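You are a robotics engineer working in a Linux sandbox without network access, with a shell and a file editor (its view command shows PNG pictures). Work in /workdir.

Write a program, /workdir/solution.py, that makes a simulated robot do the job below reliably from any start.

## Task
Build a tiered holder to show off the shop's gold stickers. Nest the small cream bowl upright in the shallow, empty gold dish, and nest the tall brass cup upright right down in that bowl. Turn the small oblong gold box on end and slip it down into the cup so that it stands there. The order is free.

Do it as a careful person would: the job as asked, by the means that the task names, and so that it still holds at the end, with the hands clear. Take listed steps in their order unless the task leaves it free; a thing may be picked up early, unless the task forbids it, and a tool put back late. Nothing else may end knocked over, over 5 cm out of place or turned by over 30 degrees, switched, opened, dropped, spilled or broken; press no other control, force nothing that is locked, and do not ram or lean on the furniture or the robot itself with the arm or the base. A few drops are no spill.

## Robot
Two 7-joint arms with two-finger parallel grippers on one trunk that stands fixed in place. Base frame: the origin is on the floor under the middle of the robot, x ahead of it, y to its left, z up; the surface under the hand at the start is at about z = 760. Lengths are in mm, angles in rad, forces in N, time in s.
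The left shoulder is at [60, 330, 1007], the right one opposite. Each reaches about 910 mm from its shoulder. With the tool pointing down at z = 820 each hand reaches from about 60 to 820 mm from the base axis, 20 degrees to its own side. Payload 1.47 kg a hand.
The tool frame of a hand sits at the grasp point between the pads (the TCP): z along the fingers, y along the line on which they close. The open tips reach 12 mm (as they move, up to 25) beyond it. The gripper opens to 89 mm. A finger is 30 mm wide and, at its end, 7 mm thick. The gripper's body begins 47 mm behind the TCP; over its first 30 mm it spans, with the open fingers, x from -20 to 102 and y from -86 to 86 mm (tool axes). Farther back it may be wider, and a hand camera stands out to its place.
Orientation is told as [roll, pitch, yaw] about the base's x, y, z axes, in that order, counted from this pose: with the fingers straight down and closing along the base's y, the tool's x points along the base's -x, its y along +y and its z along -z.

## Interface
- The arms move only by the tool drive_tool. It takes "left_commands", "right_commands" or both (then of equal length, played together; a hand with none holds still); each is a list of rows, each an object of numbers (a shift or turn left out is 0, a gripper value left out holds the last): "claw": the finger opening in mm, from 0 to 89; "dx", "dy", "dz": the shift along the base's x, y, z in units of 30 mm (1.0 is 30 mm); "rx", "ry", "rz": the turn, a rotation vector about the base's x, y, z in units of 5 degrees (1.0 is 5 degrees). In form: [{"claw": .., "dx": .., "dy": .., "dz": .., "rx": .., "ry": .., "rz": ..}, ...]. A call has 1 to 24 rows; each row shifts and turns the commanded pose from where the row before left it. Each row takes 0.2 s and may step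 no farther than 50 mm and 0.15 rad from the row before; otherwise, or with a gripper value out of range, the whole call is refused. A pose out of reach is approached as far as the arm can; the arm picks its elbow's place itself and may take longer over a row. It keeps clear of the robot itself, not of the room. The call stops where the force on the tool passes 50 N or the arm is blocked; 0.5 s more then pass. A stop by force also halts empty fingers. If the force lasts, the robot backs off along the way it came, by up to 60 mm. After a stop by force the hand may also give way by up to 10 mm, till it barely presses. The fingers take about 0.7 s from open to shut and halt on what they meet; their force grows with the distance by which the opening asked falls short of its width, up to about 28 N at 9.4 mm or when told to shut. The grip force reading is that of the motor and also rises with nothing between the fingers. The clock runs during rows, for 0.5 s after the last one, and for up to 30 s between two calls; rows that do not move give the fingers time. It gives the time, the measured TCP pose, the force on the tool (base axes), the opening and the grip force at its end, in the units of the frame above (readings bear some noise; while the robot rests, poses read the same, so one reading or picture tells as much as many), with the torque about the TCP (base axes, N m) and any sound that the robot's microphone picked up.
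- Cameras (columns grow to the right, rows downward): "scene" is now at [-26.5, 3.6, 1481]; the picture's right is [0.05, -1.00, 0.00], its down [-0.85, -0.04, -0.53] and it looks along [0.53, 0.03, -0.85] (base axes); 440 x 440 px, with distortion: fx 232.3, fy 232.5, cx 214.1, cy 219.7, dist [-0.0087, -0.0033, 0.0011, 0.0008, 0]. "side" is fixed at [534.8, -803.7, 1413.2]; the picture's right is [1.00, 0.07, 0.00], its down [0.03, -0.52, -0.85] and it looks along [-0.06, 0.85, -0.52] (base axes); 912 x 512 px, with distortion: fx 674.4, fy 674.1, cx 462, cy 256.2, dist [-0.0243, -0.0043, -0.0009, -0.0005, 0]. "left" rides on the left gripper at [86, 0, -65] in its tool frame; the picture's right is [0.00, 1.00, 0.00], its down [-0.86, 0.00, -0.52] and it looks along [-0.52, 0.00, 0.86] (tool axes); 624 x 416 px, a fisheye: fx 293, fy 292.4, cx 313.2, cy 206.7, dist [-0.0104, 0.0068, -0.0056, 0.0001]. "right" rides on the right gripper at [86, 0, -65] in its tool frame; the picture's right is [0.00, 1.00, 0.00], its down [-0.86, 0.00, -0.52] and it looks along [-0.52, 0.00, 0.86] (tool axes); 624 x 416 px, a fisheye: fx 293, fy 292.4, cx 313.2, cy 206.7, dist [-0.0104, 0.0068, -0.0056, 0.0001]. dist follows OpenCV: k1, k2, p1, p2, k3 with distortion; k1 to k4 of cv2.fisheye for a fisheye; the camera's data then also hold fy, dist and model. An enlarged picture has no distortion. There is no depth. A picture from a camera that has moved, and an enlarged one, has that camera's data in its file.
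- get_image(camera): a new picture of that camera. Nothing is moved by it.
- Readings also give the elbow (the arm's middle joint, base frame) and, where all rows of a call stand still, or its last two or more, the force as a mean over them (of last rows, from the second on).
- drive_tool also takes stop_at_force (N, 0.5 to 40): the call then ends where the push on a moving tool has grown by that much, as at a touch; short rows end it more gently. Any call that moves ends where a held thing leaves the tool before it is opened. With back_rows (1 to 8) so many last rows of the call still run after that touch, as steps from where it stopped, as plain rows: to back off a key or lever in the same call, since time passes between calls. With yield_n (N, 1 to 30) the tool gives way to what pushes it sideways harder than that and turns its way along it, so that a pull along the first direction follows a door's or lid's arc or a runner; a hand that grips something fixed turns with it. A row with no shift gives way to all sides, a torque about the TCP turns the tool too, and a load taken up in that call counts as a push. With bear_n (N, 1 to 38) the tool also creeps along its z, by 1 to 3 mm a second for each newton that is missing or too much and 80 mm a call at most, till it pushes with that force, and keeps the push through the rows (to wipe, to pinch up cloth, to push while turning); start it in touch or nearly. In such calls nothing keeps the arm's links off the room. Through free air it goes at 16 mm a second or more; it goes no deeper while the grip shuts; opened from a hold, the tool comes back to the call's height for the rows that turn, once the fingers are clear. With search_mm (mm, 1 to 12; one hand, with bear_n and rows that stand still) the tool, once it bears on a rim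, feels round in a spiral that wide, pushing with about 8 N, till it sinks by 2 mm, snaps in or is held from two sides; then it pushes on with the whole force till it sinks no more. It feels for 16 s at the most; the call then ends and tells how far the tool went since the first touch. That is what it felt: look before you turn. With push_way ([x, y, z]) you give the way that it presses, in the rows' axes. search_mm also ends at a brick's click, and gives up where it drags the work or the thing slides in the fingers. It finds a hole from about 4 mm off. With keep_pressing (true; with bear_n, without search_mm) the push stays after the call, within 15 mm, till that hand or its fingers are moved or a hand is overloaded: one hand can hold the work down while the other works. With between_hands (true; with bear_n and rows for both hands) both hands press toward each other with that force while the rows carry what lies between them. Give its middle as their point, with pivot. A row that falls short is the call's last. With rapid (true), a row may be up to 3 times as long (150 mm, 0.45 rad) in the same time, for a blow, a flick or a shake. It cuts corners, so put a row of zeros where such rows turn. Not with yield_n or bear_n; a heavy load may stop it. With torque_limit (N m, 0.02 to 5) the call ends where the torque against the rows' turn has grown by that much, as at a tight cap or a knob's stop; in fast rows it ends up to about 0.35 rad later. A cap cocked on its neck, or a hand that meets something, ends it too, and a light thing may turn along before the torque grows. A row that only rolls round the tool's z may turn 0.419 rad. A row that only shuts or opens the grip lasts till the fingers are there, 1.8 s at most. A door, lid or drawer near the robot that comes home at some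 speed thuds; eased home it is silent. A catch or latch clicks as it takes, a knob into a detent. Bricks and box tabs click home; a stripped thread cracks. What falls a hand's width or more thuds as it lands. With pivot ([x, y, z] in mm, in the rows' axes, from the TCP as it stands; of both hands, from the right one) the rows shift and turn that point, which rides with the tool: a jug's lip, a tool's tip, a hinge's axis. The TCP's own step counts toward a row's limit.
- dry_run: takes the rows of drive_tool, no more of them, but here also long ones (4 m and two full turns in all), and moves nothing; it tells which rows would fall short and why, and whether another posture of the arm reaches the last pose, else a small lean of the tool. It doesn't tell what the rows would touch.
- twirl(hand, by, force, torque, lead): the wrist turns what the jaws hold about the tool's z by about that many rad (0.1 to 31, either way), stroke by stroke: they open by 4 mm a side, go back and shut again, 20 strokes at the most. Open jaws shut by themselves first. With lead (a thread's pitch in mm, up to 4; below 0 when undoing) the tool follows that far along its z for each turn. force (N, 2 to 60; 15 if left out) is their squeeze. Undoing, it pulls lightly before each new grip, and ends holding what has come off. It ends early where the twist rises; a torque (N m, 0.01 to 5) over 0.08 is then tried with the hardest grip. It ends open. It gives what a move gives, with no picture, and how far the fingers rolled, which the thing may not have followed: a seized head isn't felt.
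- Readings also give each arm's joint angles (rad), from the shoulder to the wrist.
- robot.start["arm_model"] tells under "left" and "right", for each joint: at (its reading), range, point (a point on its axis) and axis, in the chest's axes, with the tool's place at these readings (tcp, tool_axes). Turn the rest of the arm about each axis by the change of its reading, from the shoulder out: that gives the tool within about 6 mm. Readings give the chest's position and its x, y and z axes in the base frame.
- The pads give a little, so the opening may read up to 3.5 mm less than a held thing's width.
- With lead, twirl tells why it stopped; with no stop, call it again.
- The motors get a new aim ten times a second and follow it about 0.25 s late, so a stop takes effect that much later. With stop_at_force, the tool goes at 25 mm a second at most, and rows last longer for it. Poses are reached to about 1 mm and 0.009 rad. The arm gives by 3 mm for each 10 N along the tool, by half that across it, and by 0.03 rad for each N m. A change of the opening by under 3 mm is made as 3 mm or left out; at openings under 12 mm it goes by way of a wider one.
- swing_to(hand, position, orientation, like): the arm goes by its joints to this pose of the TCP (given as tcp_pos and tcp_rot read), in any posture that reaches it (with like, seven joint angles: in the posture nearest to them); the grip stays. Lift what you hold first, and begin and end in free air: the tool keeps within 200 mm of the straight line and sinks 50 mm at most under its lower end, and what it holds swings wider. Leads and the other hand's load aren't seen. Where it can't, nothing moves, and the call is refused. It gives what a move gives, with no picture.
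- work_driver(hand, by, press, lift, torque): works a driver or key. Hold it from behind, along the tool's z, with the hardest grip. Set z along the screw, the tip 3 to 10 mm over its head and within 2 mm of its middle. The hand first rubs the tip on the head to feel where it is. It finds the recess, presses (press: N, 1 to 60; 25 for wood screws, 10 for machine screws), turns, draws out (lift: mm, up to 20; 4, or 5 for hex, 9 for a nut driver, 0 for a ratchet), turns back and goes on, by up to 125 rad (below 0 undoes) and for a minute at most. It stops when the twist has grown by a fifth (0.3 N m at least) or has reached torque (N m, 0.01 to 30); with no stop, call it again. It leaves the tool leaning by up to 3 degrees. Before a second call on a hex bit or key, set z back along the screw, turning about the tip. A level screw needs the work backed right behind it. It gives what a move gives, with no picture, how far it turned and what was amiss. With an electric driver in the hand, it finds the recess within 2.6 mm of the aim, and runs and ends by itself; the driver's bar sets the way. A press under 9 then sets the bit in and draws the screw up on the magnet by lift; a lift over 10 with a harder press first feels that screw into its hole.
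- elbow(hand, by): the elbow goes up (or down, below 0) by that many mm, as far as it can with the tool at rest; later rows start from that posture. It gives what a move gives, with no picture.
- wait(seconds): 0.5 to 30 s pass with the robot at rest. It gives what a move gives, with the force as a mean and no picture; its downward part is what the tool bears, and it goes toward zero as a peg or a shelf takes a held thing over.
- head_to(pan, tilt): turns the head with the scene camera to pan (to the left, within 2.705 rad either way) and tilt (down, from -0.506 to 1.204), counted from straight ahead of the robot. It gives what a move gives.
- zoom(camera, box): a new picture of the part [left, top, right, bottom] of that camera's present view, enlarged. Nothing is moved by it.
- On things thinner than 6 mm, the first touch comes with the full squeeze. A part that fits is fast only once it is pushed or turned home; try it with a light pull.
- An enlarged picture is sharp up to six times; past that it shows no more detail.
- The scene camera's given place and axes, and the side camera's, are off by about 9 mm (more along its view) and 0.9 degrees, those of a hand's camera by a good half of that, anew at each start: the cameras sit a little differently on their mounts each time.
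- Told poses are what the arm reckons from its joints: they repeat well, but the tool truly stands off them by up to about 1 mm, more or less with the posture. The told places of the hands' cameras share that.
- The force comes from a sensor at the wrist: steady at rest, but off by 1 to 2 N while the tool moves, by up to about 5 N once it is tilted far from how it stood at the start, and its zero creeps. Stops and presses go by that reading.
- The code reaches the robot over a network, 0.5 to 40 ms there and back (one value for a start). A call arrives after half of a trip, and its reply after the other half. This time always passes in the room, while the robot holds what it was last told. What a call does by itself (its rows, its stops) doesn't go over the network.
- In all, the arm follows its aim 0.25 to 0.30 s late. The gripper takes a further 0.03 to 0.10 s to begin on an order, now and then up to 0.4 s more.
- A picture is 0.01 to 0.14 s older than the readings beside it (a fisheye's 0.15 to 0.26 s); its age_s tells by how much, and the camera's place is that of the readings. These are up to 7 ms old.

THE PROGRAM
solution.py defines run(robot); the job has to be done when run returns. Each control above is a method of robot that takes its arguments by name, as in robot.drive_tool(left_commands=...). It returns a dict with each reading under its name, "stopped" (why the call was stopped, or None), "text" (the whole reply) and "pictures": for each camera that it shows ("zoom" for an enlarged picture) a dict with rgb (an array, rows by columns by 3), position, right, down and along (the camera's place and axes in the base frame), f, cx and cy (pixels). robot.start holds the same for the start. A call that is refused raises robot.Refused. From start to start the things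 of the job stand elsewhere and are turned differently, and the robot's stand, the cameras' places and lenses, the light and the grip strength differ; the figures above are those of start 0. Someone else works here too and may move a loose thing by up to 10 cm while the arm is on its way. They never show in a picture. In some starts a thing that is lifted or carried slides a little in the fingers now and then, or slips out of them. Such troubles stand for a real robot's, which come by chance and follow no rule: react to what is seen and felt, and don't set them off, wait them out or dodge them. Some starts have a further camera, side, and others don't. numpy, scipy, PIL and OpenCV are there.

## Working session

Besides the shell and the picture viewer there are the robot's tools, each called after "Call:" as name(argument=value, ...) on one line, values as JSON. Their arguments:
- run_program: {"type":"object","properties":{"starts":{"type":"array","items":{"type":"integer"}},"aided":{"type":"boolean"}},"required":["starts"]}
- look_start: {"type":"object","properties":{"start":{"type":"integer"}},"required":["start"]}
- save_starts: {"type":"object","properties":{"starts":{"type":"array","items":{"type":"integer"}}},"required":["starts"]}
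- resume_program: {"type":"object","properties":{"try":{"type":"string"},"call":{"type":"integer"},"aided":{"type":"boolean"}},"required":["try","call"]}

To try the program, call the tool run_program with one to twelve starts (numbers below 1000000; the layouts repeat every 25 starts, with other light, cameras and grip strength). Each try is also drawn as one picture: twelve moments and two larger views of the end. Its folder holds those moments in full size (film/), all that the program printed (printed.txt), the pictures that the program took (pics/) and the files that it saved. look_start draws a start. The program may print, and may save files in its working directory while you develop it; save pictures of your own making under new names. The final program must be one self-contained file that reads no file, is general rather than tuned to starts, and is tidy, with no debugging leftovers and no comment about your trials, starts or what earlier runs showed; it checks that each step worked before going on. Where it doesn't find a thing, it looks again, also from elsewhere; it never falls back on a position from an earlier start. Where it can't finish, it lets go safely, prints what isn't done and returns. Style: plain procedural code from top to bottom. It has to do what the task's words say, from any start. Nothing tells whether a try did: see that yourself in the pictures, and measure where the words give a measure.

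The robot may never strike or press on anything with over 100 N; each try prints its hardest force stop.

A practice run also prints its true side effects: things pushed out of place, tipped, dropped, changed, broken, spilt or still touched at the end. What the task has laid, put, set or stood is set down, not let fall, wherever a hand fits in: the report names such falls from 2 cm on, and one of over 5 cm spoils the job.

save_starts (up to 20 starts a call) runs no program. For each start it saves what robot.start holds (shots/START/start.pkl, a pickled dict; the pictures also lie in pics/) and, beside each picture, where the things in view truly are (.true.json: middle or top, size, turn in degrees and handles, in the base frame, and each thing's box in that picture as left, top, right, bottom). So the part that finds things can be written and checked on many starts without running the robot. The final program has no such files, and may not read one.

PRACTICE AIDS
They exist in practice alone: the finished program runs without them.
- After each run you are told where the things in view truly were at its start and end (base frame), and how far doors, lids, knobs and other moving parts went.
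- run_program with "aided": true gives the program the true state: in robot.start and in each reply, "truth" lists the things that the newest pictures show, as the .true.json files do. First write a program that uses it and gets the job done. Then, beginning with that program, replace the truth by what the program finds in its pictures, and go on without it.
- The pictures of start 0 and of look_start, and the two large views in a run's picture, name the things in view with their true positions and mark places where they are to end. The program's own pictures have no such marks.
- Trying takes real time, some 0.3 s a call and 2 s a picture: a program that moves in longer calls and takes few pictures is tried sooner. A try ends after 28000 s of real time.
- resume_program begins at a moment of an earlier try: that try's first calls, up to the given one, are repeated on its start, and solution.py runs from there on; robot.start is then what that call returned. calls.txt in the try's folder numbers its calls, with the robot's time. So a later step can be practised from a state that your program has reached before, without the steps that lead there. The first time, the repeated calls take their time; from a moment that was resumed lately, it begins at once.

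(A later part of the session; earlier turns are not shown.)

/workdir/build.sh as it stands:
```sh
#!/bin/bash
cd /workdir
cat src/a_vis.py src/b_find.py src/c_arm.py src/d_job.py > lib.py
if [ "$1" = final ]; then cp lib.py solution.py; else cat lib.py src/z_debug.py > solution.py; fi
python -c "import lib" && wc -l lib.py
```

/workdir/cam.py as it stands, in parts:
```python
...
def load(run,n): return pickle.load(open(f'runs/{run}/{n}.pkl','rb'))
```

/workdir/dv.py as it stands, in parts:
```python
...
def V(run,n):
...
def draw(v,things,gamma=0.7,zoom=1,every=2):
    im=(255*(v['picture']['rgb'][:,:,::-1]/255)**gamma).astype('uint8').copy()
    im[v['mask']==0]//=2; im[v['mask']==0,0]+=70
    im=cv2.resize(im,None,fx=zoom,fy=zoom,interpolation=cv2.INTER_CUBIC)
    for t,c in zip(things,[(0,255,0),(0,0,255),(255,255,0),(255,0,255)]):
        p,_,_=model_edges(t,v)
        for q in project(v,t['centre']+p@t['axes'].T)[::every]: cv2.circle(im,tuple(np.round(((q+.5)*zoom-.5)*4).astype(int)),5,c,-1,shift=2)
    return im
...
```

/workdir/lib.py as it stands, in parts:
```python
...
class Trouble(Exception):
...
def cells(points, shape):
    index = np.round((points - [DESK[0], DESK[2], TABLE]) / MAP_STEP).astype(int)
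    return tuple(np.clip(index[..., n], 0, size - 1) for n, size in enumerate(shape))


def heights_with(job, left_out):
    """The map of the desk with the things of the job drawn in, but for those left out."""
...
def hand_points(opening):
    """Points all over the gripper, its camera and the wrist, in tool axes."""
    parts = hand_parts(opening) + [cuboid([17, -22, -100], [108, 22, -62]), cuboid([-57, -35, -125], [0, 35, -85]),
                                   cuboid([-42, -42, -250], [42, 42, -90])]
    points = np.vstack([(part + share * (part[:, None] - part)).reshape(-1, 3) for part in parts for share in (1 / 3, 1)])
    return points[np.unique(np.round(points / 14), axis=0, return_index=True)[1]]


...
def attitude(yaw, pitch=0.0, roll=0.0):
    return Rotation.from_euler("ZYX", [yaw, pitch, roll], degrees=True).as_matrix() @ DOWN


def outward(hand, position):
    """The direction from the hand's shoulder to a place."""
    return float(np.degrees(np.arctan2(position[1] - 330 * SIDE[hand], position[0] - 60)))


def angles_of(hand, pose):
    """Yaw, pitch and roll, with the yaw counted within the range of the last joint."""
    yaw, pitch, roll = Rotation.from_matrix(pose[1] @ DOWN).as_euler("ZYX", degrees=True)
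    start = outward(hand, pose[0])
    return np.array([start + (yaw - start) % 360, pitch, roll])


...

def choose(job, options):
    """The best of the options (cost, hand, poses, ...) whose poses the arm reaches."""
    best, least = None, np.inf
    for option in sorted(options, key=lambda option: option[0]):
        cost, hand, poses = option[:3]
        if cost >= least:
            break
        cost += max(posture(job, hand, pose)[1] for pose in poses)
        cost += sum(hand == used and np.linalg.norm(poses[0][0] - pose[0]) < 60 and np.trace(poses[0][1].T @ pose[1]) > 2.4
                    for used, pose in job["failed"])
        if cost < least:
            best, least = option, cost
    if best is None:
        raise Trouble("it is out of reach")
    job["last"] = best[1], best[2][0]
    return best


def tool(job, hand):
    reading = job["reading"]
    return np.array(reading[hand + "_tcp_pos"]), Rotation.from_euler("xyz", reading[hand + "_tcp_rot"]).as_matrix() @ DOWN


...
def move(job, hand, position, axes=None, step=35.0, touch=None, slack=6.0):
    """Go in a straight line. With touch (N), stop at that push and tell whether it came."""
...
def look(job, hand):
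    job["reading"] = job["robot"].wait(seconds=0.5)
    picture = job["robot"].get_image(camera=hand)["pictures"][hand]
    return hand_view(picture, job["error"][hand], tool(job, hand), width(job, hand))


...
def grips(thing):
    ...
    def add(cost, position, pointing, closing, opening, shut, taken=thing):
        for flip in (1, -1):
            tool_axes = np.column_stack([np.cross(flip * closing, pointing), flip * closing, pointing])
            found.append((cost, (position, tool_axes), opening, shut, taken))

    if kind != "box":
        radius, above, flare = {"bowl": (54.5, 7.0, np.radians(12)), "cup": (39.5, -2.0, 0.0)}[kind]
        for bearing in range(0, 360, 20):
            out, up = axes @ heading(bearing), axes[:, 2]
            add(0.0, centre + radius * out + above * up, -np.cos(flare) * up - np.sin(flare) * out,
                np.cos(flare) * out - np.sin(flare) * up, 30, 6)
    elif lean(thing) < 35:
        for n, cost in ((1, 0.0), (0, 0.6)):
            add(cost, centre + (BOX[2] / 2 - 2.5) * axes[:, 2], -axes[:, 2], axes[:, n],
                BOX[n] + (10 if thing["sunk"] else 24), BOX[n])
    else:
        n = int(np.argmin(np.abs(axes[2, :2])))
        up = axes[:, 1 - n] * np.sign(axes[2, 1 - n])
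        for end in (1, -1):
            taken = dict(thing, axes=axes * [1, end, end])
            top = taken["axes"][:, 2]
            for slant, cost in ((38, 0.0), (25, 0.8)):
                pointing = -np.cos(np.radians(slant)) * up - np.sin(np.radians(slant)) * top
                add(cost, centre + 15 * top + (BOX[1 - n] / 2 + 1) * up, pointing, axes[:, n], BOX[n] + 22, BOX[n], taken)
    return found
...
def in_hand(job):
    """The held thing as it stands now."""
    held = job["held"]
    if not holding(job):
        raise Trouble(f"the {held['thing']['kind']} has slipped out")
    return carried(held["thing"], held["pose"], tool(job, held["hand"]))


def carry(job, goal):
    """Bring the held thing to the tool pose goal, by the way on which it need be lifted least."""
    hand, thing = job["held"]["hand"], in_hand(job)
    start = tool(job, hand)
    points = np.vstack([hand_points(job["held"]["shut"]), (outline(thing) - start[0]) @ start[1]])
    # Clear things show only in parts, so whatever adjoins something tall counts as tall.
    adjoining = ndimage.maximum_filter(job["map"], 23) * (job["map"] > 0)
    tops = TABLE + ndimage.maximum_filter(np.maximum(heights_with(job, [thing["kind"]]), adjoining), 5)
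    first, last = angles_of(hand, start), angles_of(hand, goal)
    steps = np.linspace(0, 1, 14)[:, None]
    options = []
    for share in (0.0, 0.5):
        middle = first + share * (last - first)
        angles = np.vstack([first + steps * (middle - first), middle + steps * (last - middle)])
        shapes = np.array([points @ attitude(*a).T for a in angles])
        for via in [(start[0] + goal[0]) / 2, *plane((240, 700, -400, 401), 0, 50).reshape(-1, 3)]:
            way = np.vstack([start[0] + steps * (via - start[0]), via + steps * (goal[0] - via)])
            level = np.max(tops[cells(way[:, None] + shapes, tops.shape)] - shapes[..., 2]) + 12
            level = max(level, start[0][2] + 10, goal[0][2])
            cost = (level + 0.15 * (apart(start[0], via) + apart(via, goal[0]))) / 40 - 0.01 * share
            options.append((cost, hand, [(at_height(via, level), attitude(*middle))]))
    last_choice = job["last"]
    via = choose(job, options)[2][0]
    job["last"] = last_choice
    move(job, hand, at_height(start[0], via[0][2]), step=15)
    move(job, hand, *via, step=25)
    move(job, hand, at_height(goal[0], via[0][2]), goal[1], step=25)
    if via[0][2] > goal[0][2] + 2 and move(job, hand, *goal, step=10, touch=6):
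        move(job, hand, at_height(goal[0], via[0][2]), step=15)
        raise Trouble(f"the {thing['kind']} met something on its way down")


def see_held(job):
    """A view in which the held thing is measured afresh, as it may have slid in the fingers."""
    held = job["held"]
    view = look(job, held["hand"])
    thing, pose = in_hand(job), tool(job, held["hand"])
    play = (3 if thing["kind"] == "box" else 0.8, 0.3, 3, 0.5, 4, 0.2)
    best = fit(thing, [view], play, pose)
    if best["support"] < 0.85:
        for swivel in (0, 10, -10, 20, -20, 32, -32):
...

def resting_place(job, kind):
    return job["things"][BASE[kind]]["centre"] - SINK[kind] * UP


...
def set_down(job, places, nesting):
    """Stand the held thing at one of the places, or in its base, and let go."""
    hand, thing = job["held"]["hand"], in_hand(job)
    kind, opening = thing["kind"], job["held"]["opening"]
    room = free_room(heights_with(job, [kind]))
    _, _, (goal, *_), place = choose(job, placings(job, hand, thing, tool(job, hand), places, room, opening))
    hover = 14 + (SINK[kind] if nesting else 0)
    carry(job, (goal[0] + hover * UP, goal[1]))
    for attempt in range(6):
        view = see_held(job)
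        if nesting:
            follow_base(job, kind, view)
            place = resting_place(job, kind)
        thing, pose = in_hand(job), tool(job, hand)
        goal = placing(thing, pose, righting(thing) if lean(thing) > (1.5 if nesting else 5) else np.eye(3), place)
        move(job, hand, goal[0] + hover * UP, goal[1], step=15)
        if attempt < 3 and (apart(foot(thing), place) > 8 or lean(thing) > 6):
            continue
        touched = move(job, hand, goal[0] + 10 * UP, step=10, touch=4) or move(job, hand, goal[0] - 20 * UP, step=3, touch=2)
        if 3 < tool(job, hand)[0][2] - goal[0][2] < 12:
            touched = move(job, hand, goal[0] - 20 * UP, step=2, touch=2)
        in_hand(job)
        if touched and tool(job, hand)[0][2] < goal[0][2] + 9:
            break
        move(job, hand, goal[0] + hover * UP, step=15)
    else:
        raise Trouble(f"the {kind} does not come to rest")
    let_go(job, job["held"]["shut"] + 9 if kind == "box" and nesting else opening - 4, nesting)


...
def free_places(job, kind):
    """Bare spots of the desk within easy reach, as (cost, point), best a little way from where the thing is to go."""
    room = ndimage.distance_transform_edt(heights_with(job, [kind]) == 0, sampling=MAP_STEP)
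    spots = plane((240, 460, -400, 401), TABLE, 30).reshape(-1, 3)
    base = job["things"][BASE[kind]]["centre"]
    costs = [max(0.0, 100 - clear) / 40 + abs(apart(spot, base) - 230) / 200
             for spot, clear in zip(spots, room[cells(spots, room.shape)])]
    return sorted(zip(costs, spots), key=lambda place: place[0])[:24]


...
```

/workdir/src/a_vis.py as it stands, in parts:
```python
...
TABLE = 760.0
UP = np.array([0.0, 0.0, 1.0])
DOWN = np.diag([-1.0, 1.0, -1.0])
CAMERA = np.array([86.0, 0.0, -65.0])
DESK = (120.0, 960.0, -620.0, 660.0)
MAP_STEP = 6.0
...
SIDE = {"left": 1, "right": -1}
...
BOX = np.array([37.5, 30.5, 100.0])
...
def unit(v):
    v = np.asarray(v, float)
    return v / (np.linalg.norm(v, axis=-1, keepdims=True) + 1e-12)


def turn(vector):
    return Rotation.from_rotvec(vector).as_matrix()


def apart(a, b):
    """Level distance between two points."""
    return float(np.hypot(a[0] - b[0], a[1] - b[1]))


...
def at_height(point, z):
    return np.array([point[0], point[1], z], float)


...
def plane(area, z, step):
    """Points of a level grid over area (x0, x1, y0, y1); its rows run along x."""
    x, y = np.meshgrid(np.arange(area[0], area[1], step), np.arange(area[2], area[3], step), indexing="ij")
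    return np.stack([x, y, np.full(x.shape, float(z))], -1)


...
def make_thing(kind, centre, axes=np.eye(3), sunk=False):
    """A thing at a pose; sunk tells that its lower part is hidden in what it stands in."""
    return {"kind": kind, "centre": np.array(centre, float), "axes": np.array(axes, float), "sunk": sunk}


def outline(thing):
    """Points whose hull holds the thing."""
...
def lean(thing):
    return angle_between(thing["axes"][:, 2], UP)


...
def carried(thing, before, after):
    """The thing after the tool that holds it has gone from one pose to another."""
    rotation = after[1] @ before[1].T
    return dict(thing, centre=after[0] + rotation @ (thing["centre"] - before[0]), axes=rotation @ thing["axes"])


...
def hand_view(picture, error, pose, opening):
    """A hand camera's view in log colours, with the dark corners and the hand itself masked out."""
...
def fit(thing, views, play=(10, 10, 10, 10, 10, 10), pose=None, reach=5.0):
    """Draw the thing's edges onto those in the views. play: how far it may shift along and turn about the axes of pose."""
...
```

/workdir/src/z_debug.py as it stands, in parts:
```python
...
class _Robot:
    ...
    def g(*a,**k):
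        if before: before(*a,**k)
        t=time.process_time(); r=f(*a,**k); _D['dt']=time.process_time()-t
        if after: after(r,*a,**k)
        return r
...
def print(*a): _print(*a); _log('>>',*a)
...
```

```bash
cd /workdir && for s in 220 222; do echo == $s; grep -n "" runs/012_start$s/log.txt | awk '/picked.*box/{f=1} f' | head -24 | cut -c1-190; t=$(grep -m1 "picked.*box" runs/012_start$s/log.txt | awk '{print $1}'); awk -v t=$t '$1>=t' runs/012_start$s/path.txt | head -20 | sed -E 's/q \[[^]]*\]//' ; done; echo == 223; tail -8 runs/012_start223/log.txt | cut -c1-220
```

```text
== 220
32: 198.1 picked left [801.2 -16.7 789.2] [178.   37.9   0.1] w 37.2 q [ 0.5  1.2 -0.1  1.  -0.4  0.4  0.8] box [816.6 -18.2 775.3] lean 90.0 sup 0.95 shown 1.00 | err [-0.4 -1.2  0.3] true 
33: 208.2   stop: stopped in row 1 (left hand): the force on the tool changed by as much as was asked; the c
34: 210.0 >> While working on the box: the box met something on its way down
35: 210.0 RECOVER left [311.4 159.4 883.1] [138.1 -51.9  -0.1] w 37.2 q [ 0.7  0.3 -0.1  2.  -0.1  1.7 -0.1]
36: 215.8   stop: stopped in row 3 (left hand): the force on the tool changed by as much as was asked; the c
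37: 218.0 >> While making safe: the box met something on its way down
38: 222.9   stop: stopped in row 4 (left hand): the force on the tool changed by as much as was asked; the c
39: 225.6 >> While making safe: the box met something on its way down
40: 225.6   stop: stopped in row 6 (left hand): the force on the tool changed by as much as was asked; the c
41: 227.4 let go left [369.1 153.7 882.3] [238.1 -52.2  -0.3] w 37.2 q [ 0.4  0.1 -0.3  2.4  0.8  1.4  0.6] foot [360.2 139.9 817.4] F [-0.3, 0.0, 0.7]
42: 237.1 recognise [32, 33] box [364.4 146.9 810.5] lean 0.2 sup 1.00 shown 1.00 | err [-0.6 -1.1  0.5] true tilt 90 z [760.0, 860.0] dt 12.49
43: 237.1 examined box ['bowl', 'cup'] dish [336.8 -70.2 778.5] s0.50 bowl [336.9 -70.  813.5] s0.73 cup [336.5 -68.7 881.3] s0.72 box [364.4 146.9 810.5] s0.59
44: 259.7 picked left [364.3 146.7 856.9] [147.9  -0.1  -0.2] w 30.4 q [ 0.5 -0.2  0.   2.6  0.   0.7 -0. ] box [364.4 147.  810. ] lean 0.0 sup 1.00 shown 1.00 | err [-0.6 -1.   0. ] true t
45: 265.5 carried left [336.4 -68.4 992.5] [148.1  -0.4  -0.1] w 30.4 q [ 0.7  0.   0.3  1.9 -0.   1.2  0.4] dt 0.19
46: 266.5 held 35 box [335.5 -68.1 945.8] lean 0.5 sup 1.00 shown 0.77 | err [-0.5 -0.1 -0.2] true tilt 90 z [896.0, 996.0]
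47: 266.5 base cup [335.9 -68.7 880.9] lean 2.2 sup 1.00 shown 0.82 | err [-0.2 -1.  -0.1] true tilt 1 z [780.0, 882.0]
48: 272.1   stop: stopped in row 5 (left hand): the force on the tool changed by as much as was asked; the c
49: 273.6 let go left [337.4 -68.  882. ] [148.1  -0.4   0. ] w 30.4 q [ 0.7  0.2  0.3  2.1 -0.1  0.9  0.5] foot [336.2 -68.6 785.3] F [0.1, -0.1, 0.2]
50: 283.2 recognise [36, 37] box [332.5 -68.3 835.6] lean 2.3 sup 1.00 shown 1.00 | err [-3.5 -1.3  0.6] true tilt 90 z [785.0, 886.0] dt 2.03
51: 283.2 examined box ['bowl', 'box', 'cup'] dish [337.3 -69.  778. ] s0.34 bowl [338.8 -68.  813. ] s0.67 cup [336.3 -68.5 881.1] s0.87 box [332.5 -68.3 835.6] s0.96
52: 289.2 >> The bowl stands in the dish.
53: 289.2 >> The cup stands in the bowl.
54: 289.2 >> The box stands in the cup.
55: 289.2 end cpu 63.7
198.1 left [801.2 -16.7 789.2] [178.   37.9   0.1] w 37.2  F [0.4, 0.0, 0.1] 
200.9 left [801.1 -16.4 882.3] [178.1  37.8   0.1] w 37.2  F [-1.1, -0.1, -1.1] 
203.7 left [541.  -49.6 884.2] [178.1  38.    0.2] w 37.2  F [0.4, -0.1, -0.1] 
208.2 left [310.8 158.8 882.4] [138.  -52.   -0.1] w 37.2  F [-0.5, -0.5, 0.0] 
209.2 left [311.3 158.2 882. ] [138.1 -52.   -0.1] w 37.2  F [0.1, -0.8, 0.3] {'stop_at_force': 6}
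210.0 left [311.4 159.4 883.1] [138.1 -51.9  -0.1] w 37.2  F [-0.4, -0.7, -0.3] 
211.9 left [312.  159.4 893.7] [137.9 -52.    0.2] w 37.2  F [-0.1, -0.4, -0.3] 
213.9 left [311.5 169.4 892.5] [178.1 -52.1   0. ] w 37.2  F [-0.4, -0.5, -0.5] 
215.8 left [313.8 180.6 892.8] [217.8 -51.7   0.1] w 37.2  F [-0.6, -0.5, -0.4] 
217.2 left [313.  180.3 882.2] [217.8 -51.8   0. ] w 37.2  F [-0.1, 0.3, 1.2] {'stop_at_force': 6}
218.0 left [312.9 180.2 892.7] [217.8 -51.7   0.1] w 37.2  F [0.0, 0.1, -0.6] 
220.6 left [312.5 179.9 902.9] [217.8 -51.7   0.1] w 37.2  F [-0.3, -0.2, -0.8] 
221.6 left [341.6 167.1 903. ] [217.8 -51.8   0. ] w 37.2  F [-0.3, -0.5, -0.7] 
222.9 left [368.4 154.  901.7] [238.3 -52.2  -0.3] w 37.2  F [-0.2, 0.1, -0.5] 
224.7 left [368.6 153.7 882.1] [238.1 -52.2  -0.2] w 37.2  F [-0.1, 0.1, 0.8] {'stop_at_force': 6}
225.6 left [367.7 153.9 902.3] [238.1 -52.2  -0.3] w 37.2  F [0.0, -0.1, -0.8] 
227.4 left [369.1 153.7 882.3] [238.1 -52.2  -0.3] w 37.2  F [-0.3, 0.0, 0.7] {'stop_at_force': 3}
228.6 left [369.1 153.6 882.3] [238.1 -52.2  -0.3] w 59.1  F [0.1, -0.2, 0.0] 
229.9 left [378.7 170.8 922.3] [238.2 -52.1  -0.2] w 59.1  F [-0.2, -0.1, -0.2] 
230.9 left [395.4 196.6 985.9] [237.6 -51.9   0.4] w 59.1  F [0.4, 0.2, 0.1] 
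== 222
33: 198.9 picked left [801.1  82.5 791.8] [177.8  38.3   0. ] w 37.2 q [ 0.4  1.  -0.2  1.3 -0.4  0.2  0.7] box [815.9  81.9 775.3] lean 90.0 sup 0.98 shown 0.99 | err [-1.1 -1.1  0.3] true 
34: 208.9   stop: stopped in row 9 (left hand): the force on the tool changed by as much as was asked; the c
35: 214.1 >> While working on the box: the box met something on its way down
36: 214.1 RECOVER left [313.1 300.7 932.1] [217.8 -51.9   0.1] w 37.2 q [ 0.6  0.  -0.8  2.3  0.3  1.7  0.3]
37: 220.3   stop: stopped in row 4 (left hand): the force on the tool changed by as much as was asked; the c
38: 223.3 >> While making safe: the box met something on its way down
39: 228.0   stop: stopped in row 5 (left hand): the force on the tool changed by as much as was asked; the c
40: 231.5 >> While making safe: the box met something on its way down
41: 231.5   stop: stopped in row 8 (left hand): the force on the tool changed by as much as was asked; the c
42: 233.7 let go left [367.3 306.1 919.2] [117.7 -51.9  -0.5] w 37.2 q [ 0.8  0.1 -0.3  2.2 -0.5  1.6 -0.5] foot [360.2 320.6 854.2] F [-0.6, 0.0, -0.2]
43: 242.3 recognise [32, 33] box [187.4 468.8 786.4] lean 85.8 sup 0.74 shown 0.66 | err [-171.6  145.8  -23.6] true tilt 90 z [760.0, 860.0] dt 1.26
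44: 251.9 recognise [34, 35] None dt 12.63
45: 296.5 recognise [36, 37, 38] box [445.4 627.9 832.6] lean 7.9 sup 0.93 shown 0.25 | err [ 86.4 304.9  22.6] true tilt 90 z [760.0, 860.0] dt 69.3
46: 332.9 recognise [44, 45] None dt 12.39
47: 377.0 recognise [46, 47, 48] box [452.1 609.8 854.3] lean 8.7 sup 0.80 shown 0.25 | err [ 93.1 286.8  44.3] true tilt 90 z [760.0, 860.0] dt 68.5
48: 377.0 >> While working on the box: the box is not to be seen
49: 377.0 RECOVER left [659.8 109.6 990. ] [180.  40.   0.] w 59.1 q [ 0.4  0.2  0.   2.  -0.7  0.4  0.9]
50: 412.6 recognise [54, 55] box [359.4 322.6 810.1] lean 0.3 sup 1.00 shown 1.00 | err [ 0.4 -0.4  0.1] true tilt 90 z [760.0, 860.0] dt 9.48
51: 412.6 examined box ['bowl', 'cup'] dish [349.4  58.1 777.5] s0.73 bowl [348.8  61.1 811.7] s0.55 cup [346.4  60.  879.9] s0.72 box [359.4 322.6 810.1] s0.57
52: 427.6   stop: stopped in row 1 (left hand): the force on the tool changed by as much as was asked; the c
53: 428.8 >> While working on the box: the hand met something on its way to the box
54: 428.8 RECOVER left [359.1 322.4 892.2] [208.1   0.1   0.1] w 54.3 q [ 0.  -0.5  0.   2.7  0.   0.9  0.5]
55: 436.1 recognise [57, 58] box [363.1 322.5 810.8] lean 4.5 sup 1.00 shown 1.00 | err [ 4.1 -0.5  0.8] true tilt 90 z [760.0, 860.0] dt 1.69
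56: 436.1 examined box ['bowl', 'cup'] dish [349.4  58.1 777.5] s0.73 bowl [348.8  61.1 811.7] s0.55 cup [346.4  60.  879.9] s0.72 box [363.1 322.5 810.8] s0.47
198.9 left [801.1  82.5 791.8] [177.8  38.3   0. ] w 37.2  F [-0.2, 0.0, -0.5] 
202.3 left [801.6  82.9 932.1] [177.8  38.3   0. ] w 37.2  F [-0.2, 0.2, -0.9] 
205.0 left [538.6 100.3 932.1] [177.9  38.3   0. ] w 37.2  F [-0.1, 0.5, -0.8] 
208.9 left [312.9 298.8 931.9] [217.9 -52.1   0.1] w 37.2  F [-0.3, -0.5, -0.5] 
212.6 left [313.  299.2 862.9] [217.8 -51.9   0.2] w 37.2  F [-1.2, -0.1, 1.8] {'stop_at_force': 6}
214.1 left [313.1 300.7 932.1] [217.8 -51.9   0.1] w 37.2  F [-0.6, -0.1, -0.8] 
216.5 left [312.7 300.4 941.9] [217.9 -51.9   0.1] w 37.2  F [-0.2, 0.0, -0.9] 
218.4 left [313.3 290.3 941.7] [177.6 -52.    0.2] w 37.2  F [0.0, -0.1, -0.6] 
220.3 left [311.6 278.4 942.4] [137.6 -51.9  -0.2] w 37.2  F [-0.2, -0.1, -1.0] 
222.4 left [312.1 278.8 916.6] [137.8 -51.4  -0.2] w 37.2  F [-1.1, 1.2, 1.8] {'stop_at_force': 6}
223.3 left [311.2 279.7 941.3] [137.7 -51.7  -0.2] w 37.2  F [-0.7, 0.0, -0.9] 
225.9 left [311.8 280.  951.1] [137.9 -52.   -0.1] w 37.2  F [-0.1, -0.2, -1.0] 
226.9 left [339.8 292.2 951.9] [127.2 -51.9   0.2] w 37.2  F [-0.4, -0.3, -0.7] 
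228.0 left [367.3 305.8 951.3] [118.  -51.9   0. ] w 37.2  F [-0.7, 0.2, -1.4] 
230.3 left [367.9 304.8 917.3] [117.8 -50.8  -0.5] w 37.2  F [-0.1, 0.0, 0.4] {'stop_at_force': 6}
231.5 left [366.5 306.2 951.1] [117.7 -52.   -0.5] w 37.2  F [-0.2, 0.0, -1.0] 
233.7 left [367.3 306.1 919.2] [117.7 -51.9  -0.5] w 37.2  F [-0.6, 0.0, -0.2] {'stop_at_force': 3}
234.6 left [367.4 306.1 919.2] [117.7 -51.9  -0.5] w 59.1  F [-0.4, 0.0, -0.1] 
235.9 left [375.4 289.1 959.7] [117.6 -51.8  -0.5] w 59.1  F [-0.1, 0.0, -0.3] 
236.7 left [381.  277.4 985. ] [117.7 -51.8  -0.5] w 59.1  F [-0.3, 0.1, -0.6] 
== 223
 525.0 examined box ['bowl', 'cup'] dish [371.2 169.6 776.4] s0.34 bowl [372.3 169.5 811.4] s0.64 cup [370.3 171.4 879.2] s0.48 box [303.4 381.5 810.4] s0.41
 525.0 >> While working on the box: it is out of reach
 525.0 RECOVER left [328.  224.3 955.9] [192.   10.1   0. ] w 55.2 q [-0.  -0.8  0.4  2.7  0.3  1.1  0.4]
 531.7 >> The bowl stands in the dish.
 531.7 >> The cup stands in the bowl.
 531.7 >> The box does NOT stand in the cup.
 531.7 end cpu 146.3
 531.7 FINAL {'dish': ([372.0, 169.0, 769.0], 0), 'bowl': ([372.0, 170.0, 788.0], 0), 'cup': ([371.0, 170.0, 831.0], 1), 'box': ([304.0, 382.0, 810.0], 90)}
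```

View /workdir/runs/012_start222/film.png

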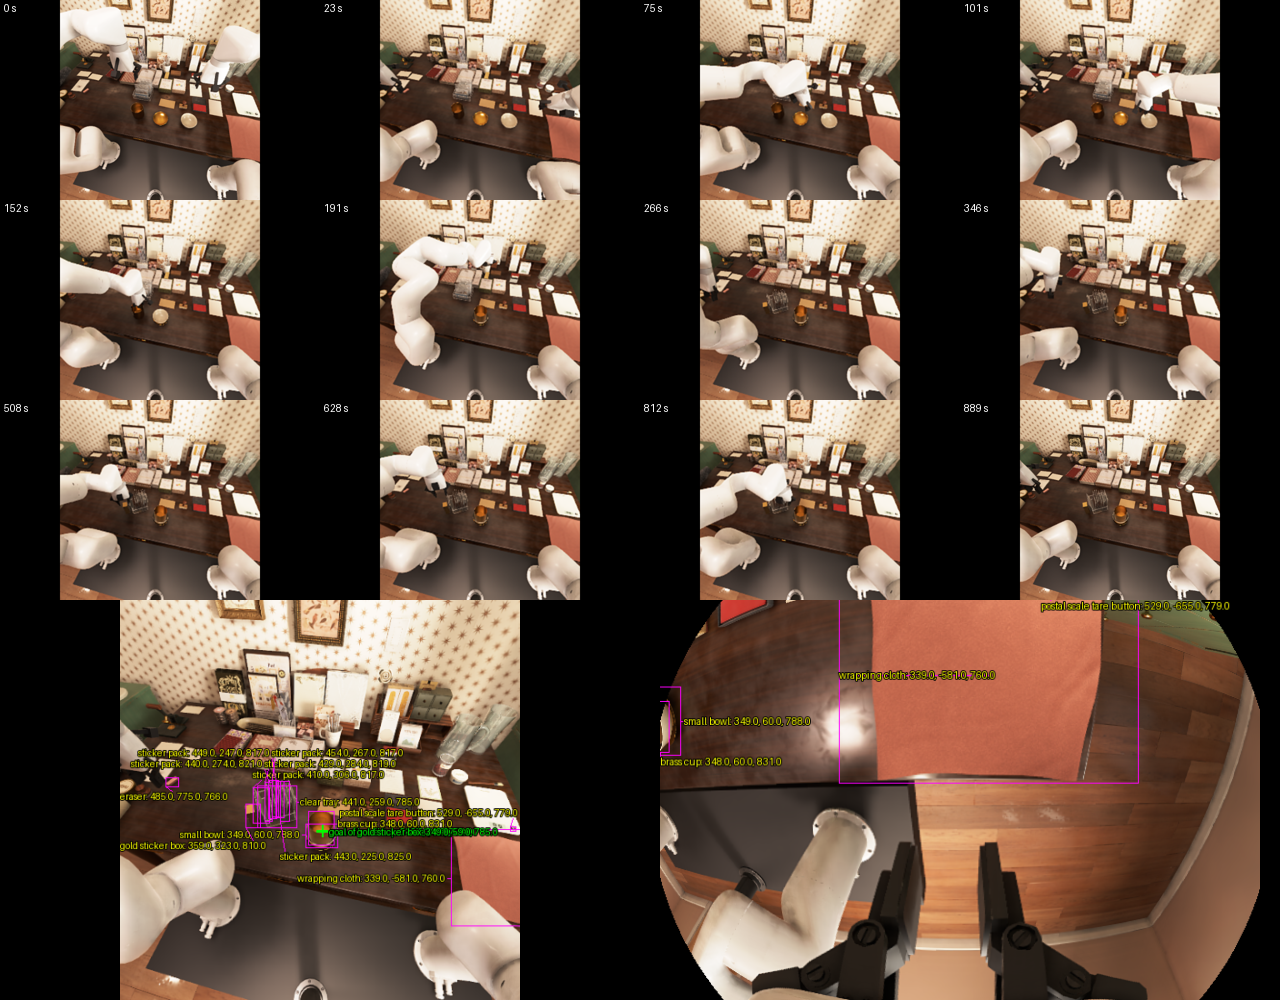

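```bash
cd /workdir && for s in 220 222; do awk '{for(i=1;i<=NF;i++) if ($i ~ /^(19[89]|20[0-9])\.[0-9]/) {print; break}}' runs/012_start$s/calls.txt | head -8; done; head -3 runs/012_start220/calls.txt
cp solution.py keep.py; cat > solution.py <<'E'
import numpy as np, pickle, cv2
def run(robot):
    s=robot.start
    print(s['t'],s['left_tcp_pos'],s['left_tcp_rot'],s['left_grip_width'])
    for cam in ('left','scene'):
        r=robot.get_image(camera=cam)
        for t in r.get('truth',[]):
            if t['name'] in('gold sticker box','clear tray') : print(cam,{k:t[k] for k in t if k in('name','centre','tilt','foot_top_z')})
        if cam=='left': pickle.dump((r['pictures']['left'],s['left_tcp_pos'],s['left_tcp_rot'],s['left_grip_width'],r.get('truth')),open('slid.pkl','wb'))
E
```

```text
139 198.1 s drive_tool
140 200.9 s drive_tool
141 203.7 s drive_tool
142 208.2 s drive_tool
143 209.2 s drive_tool
138 198.9 s drive_tool
139 202.3 s drive_tool
140 205.0 s drive_tool
141 208.9 s drive_tool
1 2.7 s swing_to
2 4.7 s swing_to
3 5.7 s wait
```

Call:
resume_program(try="012_start220", call=142, aided=true)

```text
start 220: the program ran to its end; ended at 208 s after 2 calls; force stops 0; side effects: gold foil pack is still touched; picture: runs/013_start220/film.png
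truly, at the start (base frame, mm): small bowl middle [307.0, -281.0, 784.0], turned -146.0 degrees; coin dish top [336.0, -70.0, 762.0], turned -136.0 degrees; brass cup middle [294.0, 182.0, 810.0], turned 3.0 degrees; bead bowl top [307.0, -281.0, 765.0], turned -146.0 degrees; gold sticker box middle [817.0, -17.0, 775.0], turned -92.0 degrees; brass cup top [294.0, 182.0, 764.0], turned 3.0 degrees; wooden rubber stamp middle [490.0, -200.0, 799.0], turned -90.0 degrees; sticker pack middle [496.0, 145.0, 817.0], turned -90.0 degrees; sticker pack middle [524.0, 150.0, 819.0], turned -90.0 degrees; ink pad middle [540.0, -330.0, 768.0], turned -90.0 degrees; sticker pack middle [538.0, 155.0, 821.0], turned -90.0 degrees; sticker pack middle [552.0, 163.0, 817.0], turned -90.0 degrees; coin dish middle [336.0, -70.0, 769.0], turned -136.0 degrees; sticker pack middle [566.0, 148.0, 817.0], turned -90.0 degrees; sticker pack middle [582.0, 132.0, 825.0], turned -90.0 degrees; sticker pack middle [595.0, 145.0, 819.0], turned -90.0 degrees
truly, at the end (base frame, mm): small bowl middle [338.0, -68.0, 788.0], turned -148.0 degrees; coin dish top [336.0, -70.0, 762.0], turned -136.0 degrees; brass cup middle [338.0, -68.0, 831.0], turned 4.0 degrees; bead bowl top [338.0, -68.0, 769.0], turned -148.0 degrees; gold sticker box middle [306.0, 164.0, 810.0], turned -132.0 degrees; brass cup top [339.0, -68.0, 785.0], turned 4.0 degrees; sticker pack middle [496.0, 145.0, 817.0], turned -90.0 degrees; sticker pack middle [524.0, 150.0, 819.0], turned -90.0 degrees; sticker pack middle [538.0, 155.0, 821.0], turned -90.0 degrees; tape drawer middle [380.0, 90.0, 659.0], slid to 0.0 (shut 0.0, open 300.0); sticker pack middle [552.0, 163.0, 817.0], turned -90.0 degrees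; coin dish middle [336.0, -70.0, 769.0], turned -136.0 degrees; clear tray middle [552.0, 148.0, 785.0], turned -90.0 degrees; sticker pack middle [566.0, 148.0, 817.0], turned -90.0 degrees; sticker pack middle [582.0, 132.0, 825.0], turned -90.0 degrees; sticker pack middle [595.0, 145.0, 819.0], turned -90.0 degrees
truly, parts that move: wrapping drawer slides from 0 (shut) to 300 (open) mm: 0 at the start, 0 to 0 on the way, 0 at the end; postal scale tare button slides from 0 (shut) to 2 (open) mm: -0 at the start, -0 to -0 on the way, -0 at the end; tape drawer slides from 0 (shut) to 300 (open) mm: 0 at the start, 0 to 0 on the way, 0 at the end
208.2 [310.9, 158.9, 882.5] [-0.002, -0.908, 2.408] 37.2
left {'name': 'gold sticker box', 'centre': [306.0, 164.0, 810.0], 'tilt': 89, 'foot_top_z': [760.0, 861.0]}
left {'name': 'clear tray', 'centre': [552.0, 148.0, 785.0], 'tilt': 0, 'foot_top_z': [760.0, 810.0]}
scene {'name': 'gold sticker box', 'centre': [306.0, 164.0, 810.0], 'tilt': 89, 'foot_top_z': [760.0, 861.0]}
scene {'name': 'clear tray', 'centre': [552.0, 148.0, 785.0], 'tilt': 0, 'foot_top_z': [760.0, 810.0]}
```

Call:
resume_program(try="012_start222", call=140, aided=true)

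```text
start 222: the program ran to its end; ended at 205 s after 2 calls; force stops 0; side effects: gold foil pack is still touched; picture: runs/014_start222/film.png
truly, at the start (base frame, mm): small bowl middle [357.0, -142.0, 784.0], turned 85.0 degrees; coin dish top [347.0, 58.0, 762.0], turned -135.0 degrees; brass cup middle [351.0, 229.0, 810.0], turned 131.0 degrees; bead bowl top [357.0, -142.0, 765.0], turned 85.0 degrees; gold sticker box middle [817.0, 83.0, 775.0], turned -92.0 degrees; brass cup top [351.0, 229.0, 764.0], turned 131.0 degrees; wooden rubber stamp middle [490.0, -100.0, 799.0], turned -90.0 degrees; sticker pack middle [496.0, 245.0, 817.0], turned -90.0 degrees; ink pad middle [540.0, -230.0, 768.0], turned -90.0 degrees; sticker pack middle [524.0, 250.0, 819.0], turned -90.0 degrees; sticker pack middle [538.0, 255.0, 821.0], turned -90.0 degrees; sticker pack middle [552.0, 263.0, 817.0], turned -90.0 degrees; sticker pack middle [566.0, 248.0, 817.0], turned -90.0 degrees; sticker pack middle [582.0, 232.0, 825.0], turned -90.0 degrees; sticker pack middle [595.0, 245.0, 819.0], turned -90.0 degrees; sticker pack middle [609.0, 234.0, 822.0], turned -90.0 degrees
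truly, at the end (base frame, mm): small bowl middle [349.0, 60.0, 788.0], turned 25.0 degrees; coin dish top [347.0, 58.0, 762.0], turned -135.0 degrees; brass cup middle [348.0, 60.0, 831.0], turned 132.0 degrees; bead bowl top [349.0, 60.0, 769.0], turned 25.0 degrees; gold sticker box middle [555.0, 100.0, 913.0], turned -92.0 degrees; brass cup top [349.0, 59.0, 785.0], turned 132.0 degrees; sticker pack middle [582.0, 232.0, 825.0], turned -90.0 degrees; sticker pack middle [609.0, 234.0, 822.0], turned -90.0 degrees; kraft card middle [500.0, 30.0, 760.0], turned -93.0 degrees; sticker pack middle [524.0, 250.0, 819.0], turned -90.0 degrees; sticker pack middle [566.0, 248.0, 817.0], turned -90.0 degrees; sticker pack middle [496.0, 245.0, 817.0], turned -90.0 degrees; sticker pack middle [538.0, 255.0, 821.0], turned -90.0 degrees; sticker pack middle [595.0, 245.0, 819.0], turned -90.0 degrees; sticker pack middle [552.0, 263.0, 817.0], turned -90.0 degrees; greeting card box middle [683.0, 71.0, 793.0], turned -90.0 degrees
truly, parts that move: stamp frame slides from 0 (shut) to 14 (open) mm: -0 at the start, -0 to -0 on the way, -0 at the end; wrapping drawer slides from 0 (shut) to 300 (open) mm: 0 at the start, 0 to 0 on the way, 0 at the end; postal scale tare button slides from 0 (shut) to 2 (open) mm: -0 at the start, -0 to -0 on the way, -0 at the end; tape drawer slides from 0 (shut) to 300 (open) mm: 0 at the start, 0 to 0 on the way, 0 at the end
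205.0 [538.4, 100.5, 931.9] [0.0, 0.668, 3.105] 37.2
left {'name': 'gold sticker box', 'centre': [555.0, 100.0, 913.0], 'tilt': 0, 'foot_top_z': [898.0, 929.0]}
scene {'name': 'gold sticker box', 'centre': [555.0, 100.0, 913.0], 'tilt': 0, 'foot_top_z': [898.0, 929.0]}
```

Call:
resume_program(try="012_start222", call=141, aided=true)

```text
start 222: the program ran to its end; ended at 209 s after 2 calls; force stops 0; side effects: clear tray was pushed out of place; gold foil pack is still touched; picture: runs/015_start222/film.png
truly, at the start (base frame, mm): small bowl middle [357.0, -142.0, 784.0], turned 85.0 degrees; coin dish top [347.0, 58.0, 762.0], turned -135.0 degrees; brass cup middle [351.0, 229.0, 810.0], turned 131.0 degrees; bead bowl top [357.0, -142.0, 765.0], turned 85.0 degrees; gold sticker box middle [817.0, 83.0, 775.0], turned -92.0 degrees; brass cup top [351.0, 229.0, 764.0], turned 131.0 degrees; wooden rubber stamp middle [490.0, -100.0, 799.0], turned -90.0 degrees; sticker pack middle [496.0, 245.0, 817.0], turned -90.0 degrees; ink pad middle [540.0, -230.0, 768.0], turned -90.0 degrees; sticker pack middle [524.0, 250.0, 819.0], turned -90.0 degrees; sticker pack middle [538.0, 255.0, 821.0], turned -90.0 degrees; sticker pack middle [552.0, 263.0, 817.0], turned -90.0 degrees; sticker pack middle [566.0, 248.0, 817.0], turned -90.0 degrees; sticker pack middle [582.0, 232.0, 825.0], turned -90.0 degrees; sticker pack middle [595.0, 245.0, 819.0], turned -90.0 degrees; sticker pack middle [609.0, 234.0, 822.0], turned -90.0 degrees
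truly, at the end (base frame, mm): small bowl middle [349.0, 60.0, 788.0], turned 25.0 degrees; coin dish top [347.0, 58.0, 762.0], turned -135.0 degrees; brass cup middle [348.0, 60.0, 831.0], turned 132.0 degrees; bead bowl top [349.0, 60.0, 769.0], turned 25.0 degrees; gold sticker box middle [301.0, 289.0, 916.0], turned -52.0 degrees; brass cup top [349.0, 59.0, 785.0], turned 132.0 degrees; sticker pack middle [412.0, 307.0, 817.0], turned -150.0 degrees; sticker pack middle [430.0, 286.0, 819.0], turned -150.0 degrees; sticker pack middle [442.0, 276.0, 821.0], turned -150.0 degrees; sticker pack middle [444.0, 226.0, 825.0], turned -150.0 degrees; sticker pack middle [455.0, 268.0, 817.0], turned -150.0 degrees; sticker pack middle [450.0, 248.0, 817.0], turned -150.0 degrees; sticker pack middle [462.0, 222.0, 819.0], turned -150.0 degrees; clear tray middle [443.0, 260.0, 785.0], turned -150.0 degrees; sticker pack middle [460.0, 204.0, 822.0], turned -150.0 degrees; coin dish middle [347.0, 58.0, 769.0], turned -135.0 degrees
208.9 [313.3, 298.7, 932.2] [0.014, -0.906, -2.491] 37.2
left {'name': 'gold sticker box', 'centre': [301.0, 289.0, 916.0], 'tilt': 90, 'foot_top_z': [866.0, 966.0]}
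left {'name': 'clear tray', 'centre': [443.0, 260.0, 785.0], 'tilt': 0, 'foot_top_z': [760.0, 810.0]}
scene {'name': 'gold sticker box', 'centre': [301.0, 289.0, 916.0], 'tilt': 90, 'foot_top_z': [866.0, 966.0]}
scene {'name': 'clear tray', 'centre': [443.0, 260.0, 785.0], 'tilt': 0, 'foot_top_z': [760.0, 810.0]}
```

```bash
cd /workdir && cp keep.py solution.py; cat > t24.py <<'E'
from dv import *
pic,p,r,w,T=pickle.load(open('runs/013_start220/slid.pkl','rb'))
pose=(np.array(p),Rotation.from_euler('xyz',r).as_matrix()@DOWN)
e=V('012_start220',31)['picture']; d=pickle.load(open('runs/012_start220/v031.pkl','rb')); print(d['hand'],d['error'])
v=hand_view(pic,d['error'],pose,w)
y=unit(pose[1][:,1]*[1,1,0]); x=np.cross(y,UP)
t=make_thing('box',[306,164,810],np.column_stack([y,-x,UP]))
nom=make_thing('box',pose[0]-15*UP+16*x,t['axes'])
print(pose[0],x,(t['centre']-pose[0])@np.column_stack([x,y,UP]))
pickle.dump((v,pose,t),open('slid_view.pkl','wb'))
cv2.imwrite('v/a.png',draw(v,[t],zoom=2))
E
python t24.py; grep -E "held|let go|picked" runs/012_start215/log.txt | tail -6 | cut -c1-220
```

```text
left [ 2.8 -1.4 -0.5  0.  -0.   0. ]
[310.9 158.9 882.5] [-0.7  0.7  0. ] [  7.1  -0.5 -72.5]
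 229.6 picked left [801.3  34.5 791.7] [178.2  37.9   0.1] w 37.1 q [ 0.5  1.1 -0.1  1.2 -0.4  0.3  0.8] box [817.   34.  775.3] lean 90.0 sup 0.97 shown 1.00 | err [-0.   1.   0.3] true tilt 0 z [760.0, 791.0] dt 5.37
 243.0 held 37 box [270.  260.5 823.2] lean 0.8 sup 0.98 shown 0.58 | err [-1.   0.5  1.2] true tilt 90 z [772.0, 873.0]
 246.2 let go left [287.4 259.9 826.2] [178.1 -51.7   0.3] w 37.1 q [ 0.6  0.3 -0.4  2.3  0.2  1.5  0. ] foot [270.1 260.7 761.1] F [-0.3, 0.2, 1.6]
 270.7 picked left [271.9 260.8 857.2] [268.1   0.3   0.1] w 30.4 q [ 0.3 -0.8  0.   3.   0.   0.9  1.9] box [272.2 260.5 810. ] lean 0.0 sup 1.00 shown 1.00 | err [0.2 0.5 0. ] true tilt 90 z [760.0, 860.0] dt 0.9
 277.9 held 41 box [339.3  41.9 952.4] lean 5.0 sup 1.00 shown 0.35 | err [0.3 0.9 6.4] true tilt 90 z [896.0, 996.0]
 287.1 let go left [337.9  38.  884. ] [268.2   4.8   0.2] w 30.4 q [ 0.4 -0.1  0.5  2.4 -0.   0.9  2.4] foot [338.6  41.4 793.1] F [-0.3, 0.2, 1.2]
```

View /workdir/v/a.png

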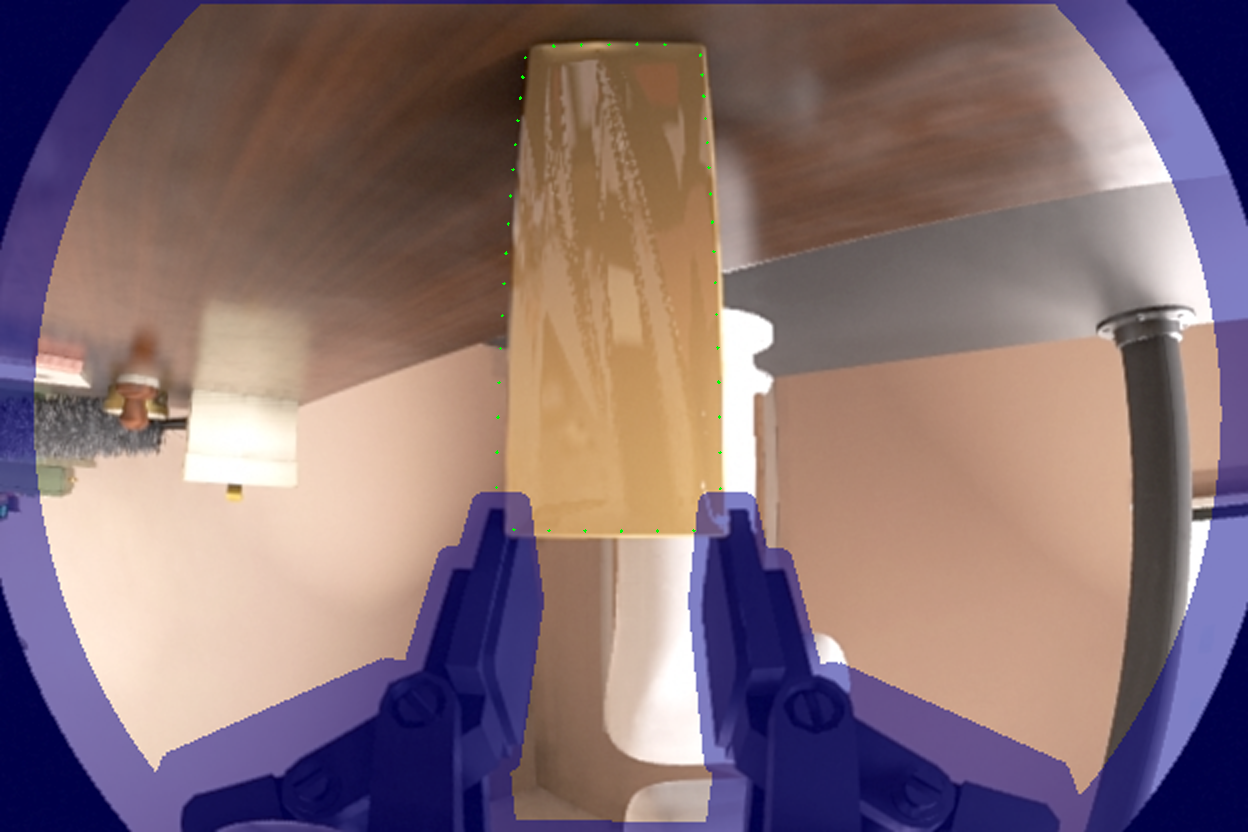

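```bash
cd /workdir && python - <<'E'
s=open('src/d_job.py').read()
i=s.index('def carry(job, goal):'); j=s.index('def resting_place')
s=s[:i]+'''def carry(job, goal):
    """Bring the held thing over the tool pose goal, in the two legs on which it need be lifted least."""
    hand, thing = job["held"]["hand"], in_hand(job)
    start = tool(job, hand)
    points = np.vstack([hand_points(job["held"]["shut"]), (outline(thing) - start[0]) @ start[1]])
    # Clear things show only in parts, so whatever adjoins something tall counts as tall.
    heights = np.maximum(heights_with(job, [thing["kind"]]), ndimage.maximum_filter(job["map"], 23) * (job["map"] > 0))
    # The box can slide far in the fingers and still be held, so it gets a wider berth.
    beside, above = (9, 35) if thing["kind"] == "box" else (5, 5)
    tops = TABLE + 12 + ndimage.maximum_filter(heights + above * (heights > 0), beside)
    first, last = angles_of(hand, start), angles_of(hand, goal)
    steps = np.linspace(0, 1, 16)[:, None]
    options = []
    for share in (0.0, 0.5):
        middle = first + share * (last - first)
        angles = np.vstack([first + steps * (middle - first), middle + steps * (last - middle)])
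        shapes = np.array([points @ attitude(*a).T for a in angles])
        for via in [(start[0] + goal[0]) / 2, *plane((240, 700, -400, 401), 0, 50).reshape(-1, 3)]:
            way = np.vstack([start[0] + steps * (via - start[0]), via + steps * (goal[0] - via)])
            levels = (tops[cells(way[:, None] + shapes, tops.shape)] - shapes[..., 2]).reshape(2, -1).max(1)
            levels = np.maximum(levels, [start[0][2] + 20, goal[0][2]])
            cost = (levels.mean() + 0.15 * (apart(start[0], via) + apart(via, goal[0]))) / 40 - 0.01 * share
            options.append((cost, hand, [(at_height(via, level), attitude(*middle)) for level in levels]))
    end_of_first, start_of_second = choose(job, options, False)[2]
    move(job, hand, at_height(start[0], end_of_first[0][2]), step=15, slack=25)
    move(job, hand, *end_of_first, step=25)
    if abs(start_of_second[0][2] - end_of_first[0][2]) > 3:
        move(job, hand, *start_of_second, step=15, touch=6 if start_of_second[0][2] < end_of_first[0][2] else None)
    move(job, hand, at_height(goal[0], tool(job, hand)[0][2]), goal[1], step=25)


def see_held(job):
    """A view in which the held thing is measured afresh, as it may have slid or swivelled in the fingers."""
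    held = job["held"]
    view = look(job, held["hand"])
    thing, pose = in_hand(job), tool(job, held["hand"])
    play = (3 if thing["kind"] == "box" else 0.8, 0.3, 3, 0.5, 4, 0.2)
    best = fit(thing, [view], play, pose)
    if best["support"] < 0.85:
        for swivel in (0, 10, -10, 20, -20, 32, -32):
            for slide in range(0, 61 if thing["kind"] == "box" else 19, 6):
                slid = carried(thing, pose, (pose[0] - slide * UP, turn(np.radians(swivel) * pose[1][:, 1]) @ pose[1]))
                slid = fit(slid, [view], np.multiply(play, 2), pose, 7)
                best = slid if slid["support"] > best["support"] + 0.04 else best
    if best["support"] > 0.6:
        held["thing"], held["pose"] = best, pose
    return view


'''+s[j:]
s=s.replace('''        move(job, hand, goal[0] + hover * UP, goal[1], step=15)
        if attempt < 3''','''        move(job, hand, at_height(goal[0], max(pose[0][2], goal[0][2] + hover)), goal[1], step=15)
        if attempt < 3''')
s=s.replace('''        move(job, hand, goal[0] + hover * UP, step=15)
    else:''','''        move(job, hand, at_height(goal[0], max(tool(job, hand)[0][2] + 15, goal[0][2] + hover)), step=15)
    else:''')
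s=s.replace('''        for n, cost in ((1, 0.0), (0, 0.6)):
            add(cost, centre + (BOX[2] / 2 - 2.5) * axes[:, 2], -axes[:, 2], axes[:, n],
                BOX[n] + (10 if thing["sunk"] else 24), BOX[n])
''','''        for n, cost in ((1, 0.0), (0, 0.6)):
            for slant in np.radians([0, 18, -18]):
                add(cost + abs(slant), centre + (BOX[2] / 2 - 2.5) * axes[:, 2], turn(slant * axes[:, n]) @ -axes[:, 2],
                    axes[:, n], BOX[n] + (10 if thing["sunk"] else 24), BOX[n])
''')
s=s.replace('''    costs = [max(0.0, 100 - clear) / 40 + abs(apart(spot, base) - 230) / 200
''','''    costs = [max(0.0, 100 - clear) / 40 + abs(apart(spot, base) - 230) / 200
             + max(0.0, 300 - apart(np.abs(spot), SHOULDER)) / 60
''')
open('src/d_job.py','w').write(s)
s=open('src/c_arm.py').read()
s=s.replace('''def choose(job, options):
    """The best of the options (cost, hand, poses, ...) whose poses the arm reaches."""''','''def choose(job, options, noted=True):
    """The best of the options (cost, hand, poses, ...) whose poses the arm reaches; noted, it is shunned if it fails."""''')
s=s.replace('''    job["last"] = best[1], best[2][0]
''','''    if noted:
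        job["last"] = best[1], best[2][0]
''')
s=s.replace('position[1] - 330 * SIDE[hand], position[0] - 60','position[1] - SHOULDER[1] * SIDE[hand], position[0] - SHOULDER[0]')
open('src/c_arm.py','w').write(s)
s=open('src/a_vis.py').read()
s=s.replace('DESK = (120','SHOULDER = (60.0, 330.0)\nDESK = (120')
open('src/a_vis.py','w').write(s)
E
./build.sh; cat > t25.py <<'E'
from dv import *
import lib
v,pose,t=pickle.load(open('slid_view.pkl','rb'))
x=-t['axes'][:,1]
nom=dict(t,centre=pose[0]-15*UP+16.5*x)
lib.look=lambda job,h:v; lib.tool=lambda job,h:pose; lib.width=lambda job,h:37
job={'held':{'hand':'left','thing':nom,'pose':pose,'shut':37.5}}
t0=time.time(); lib.see_held(job); g=job['held']['thing']; print(g['centre']-t['centre'],lean(g),g['support'],time.time()-t0)
E
python t25.py
```

```text
1091 lib.py
[-1.7  0.2  0.3] 4.387007500671755 1.0 3.7374117374420166
```

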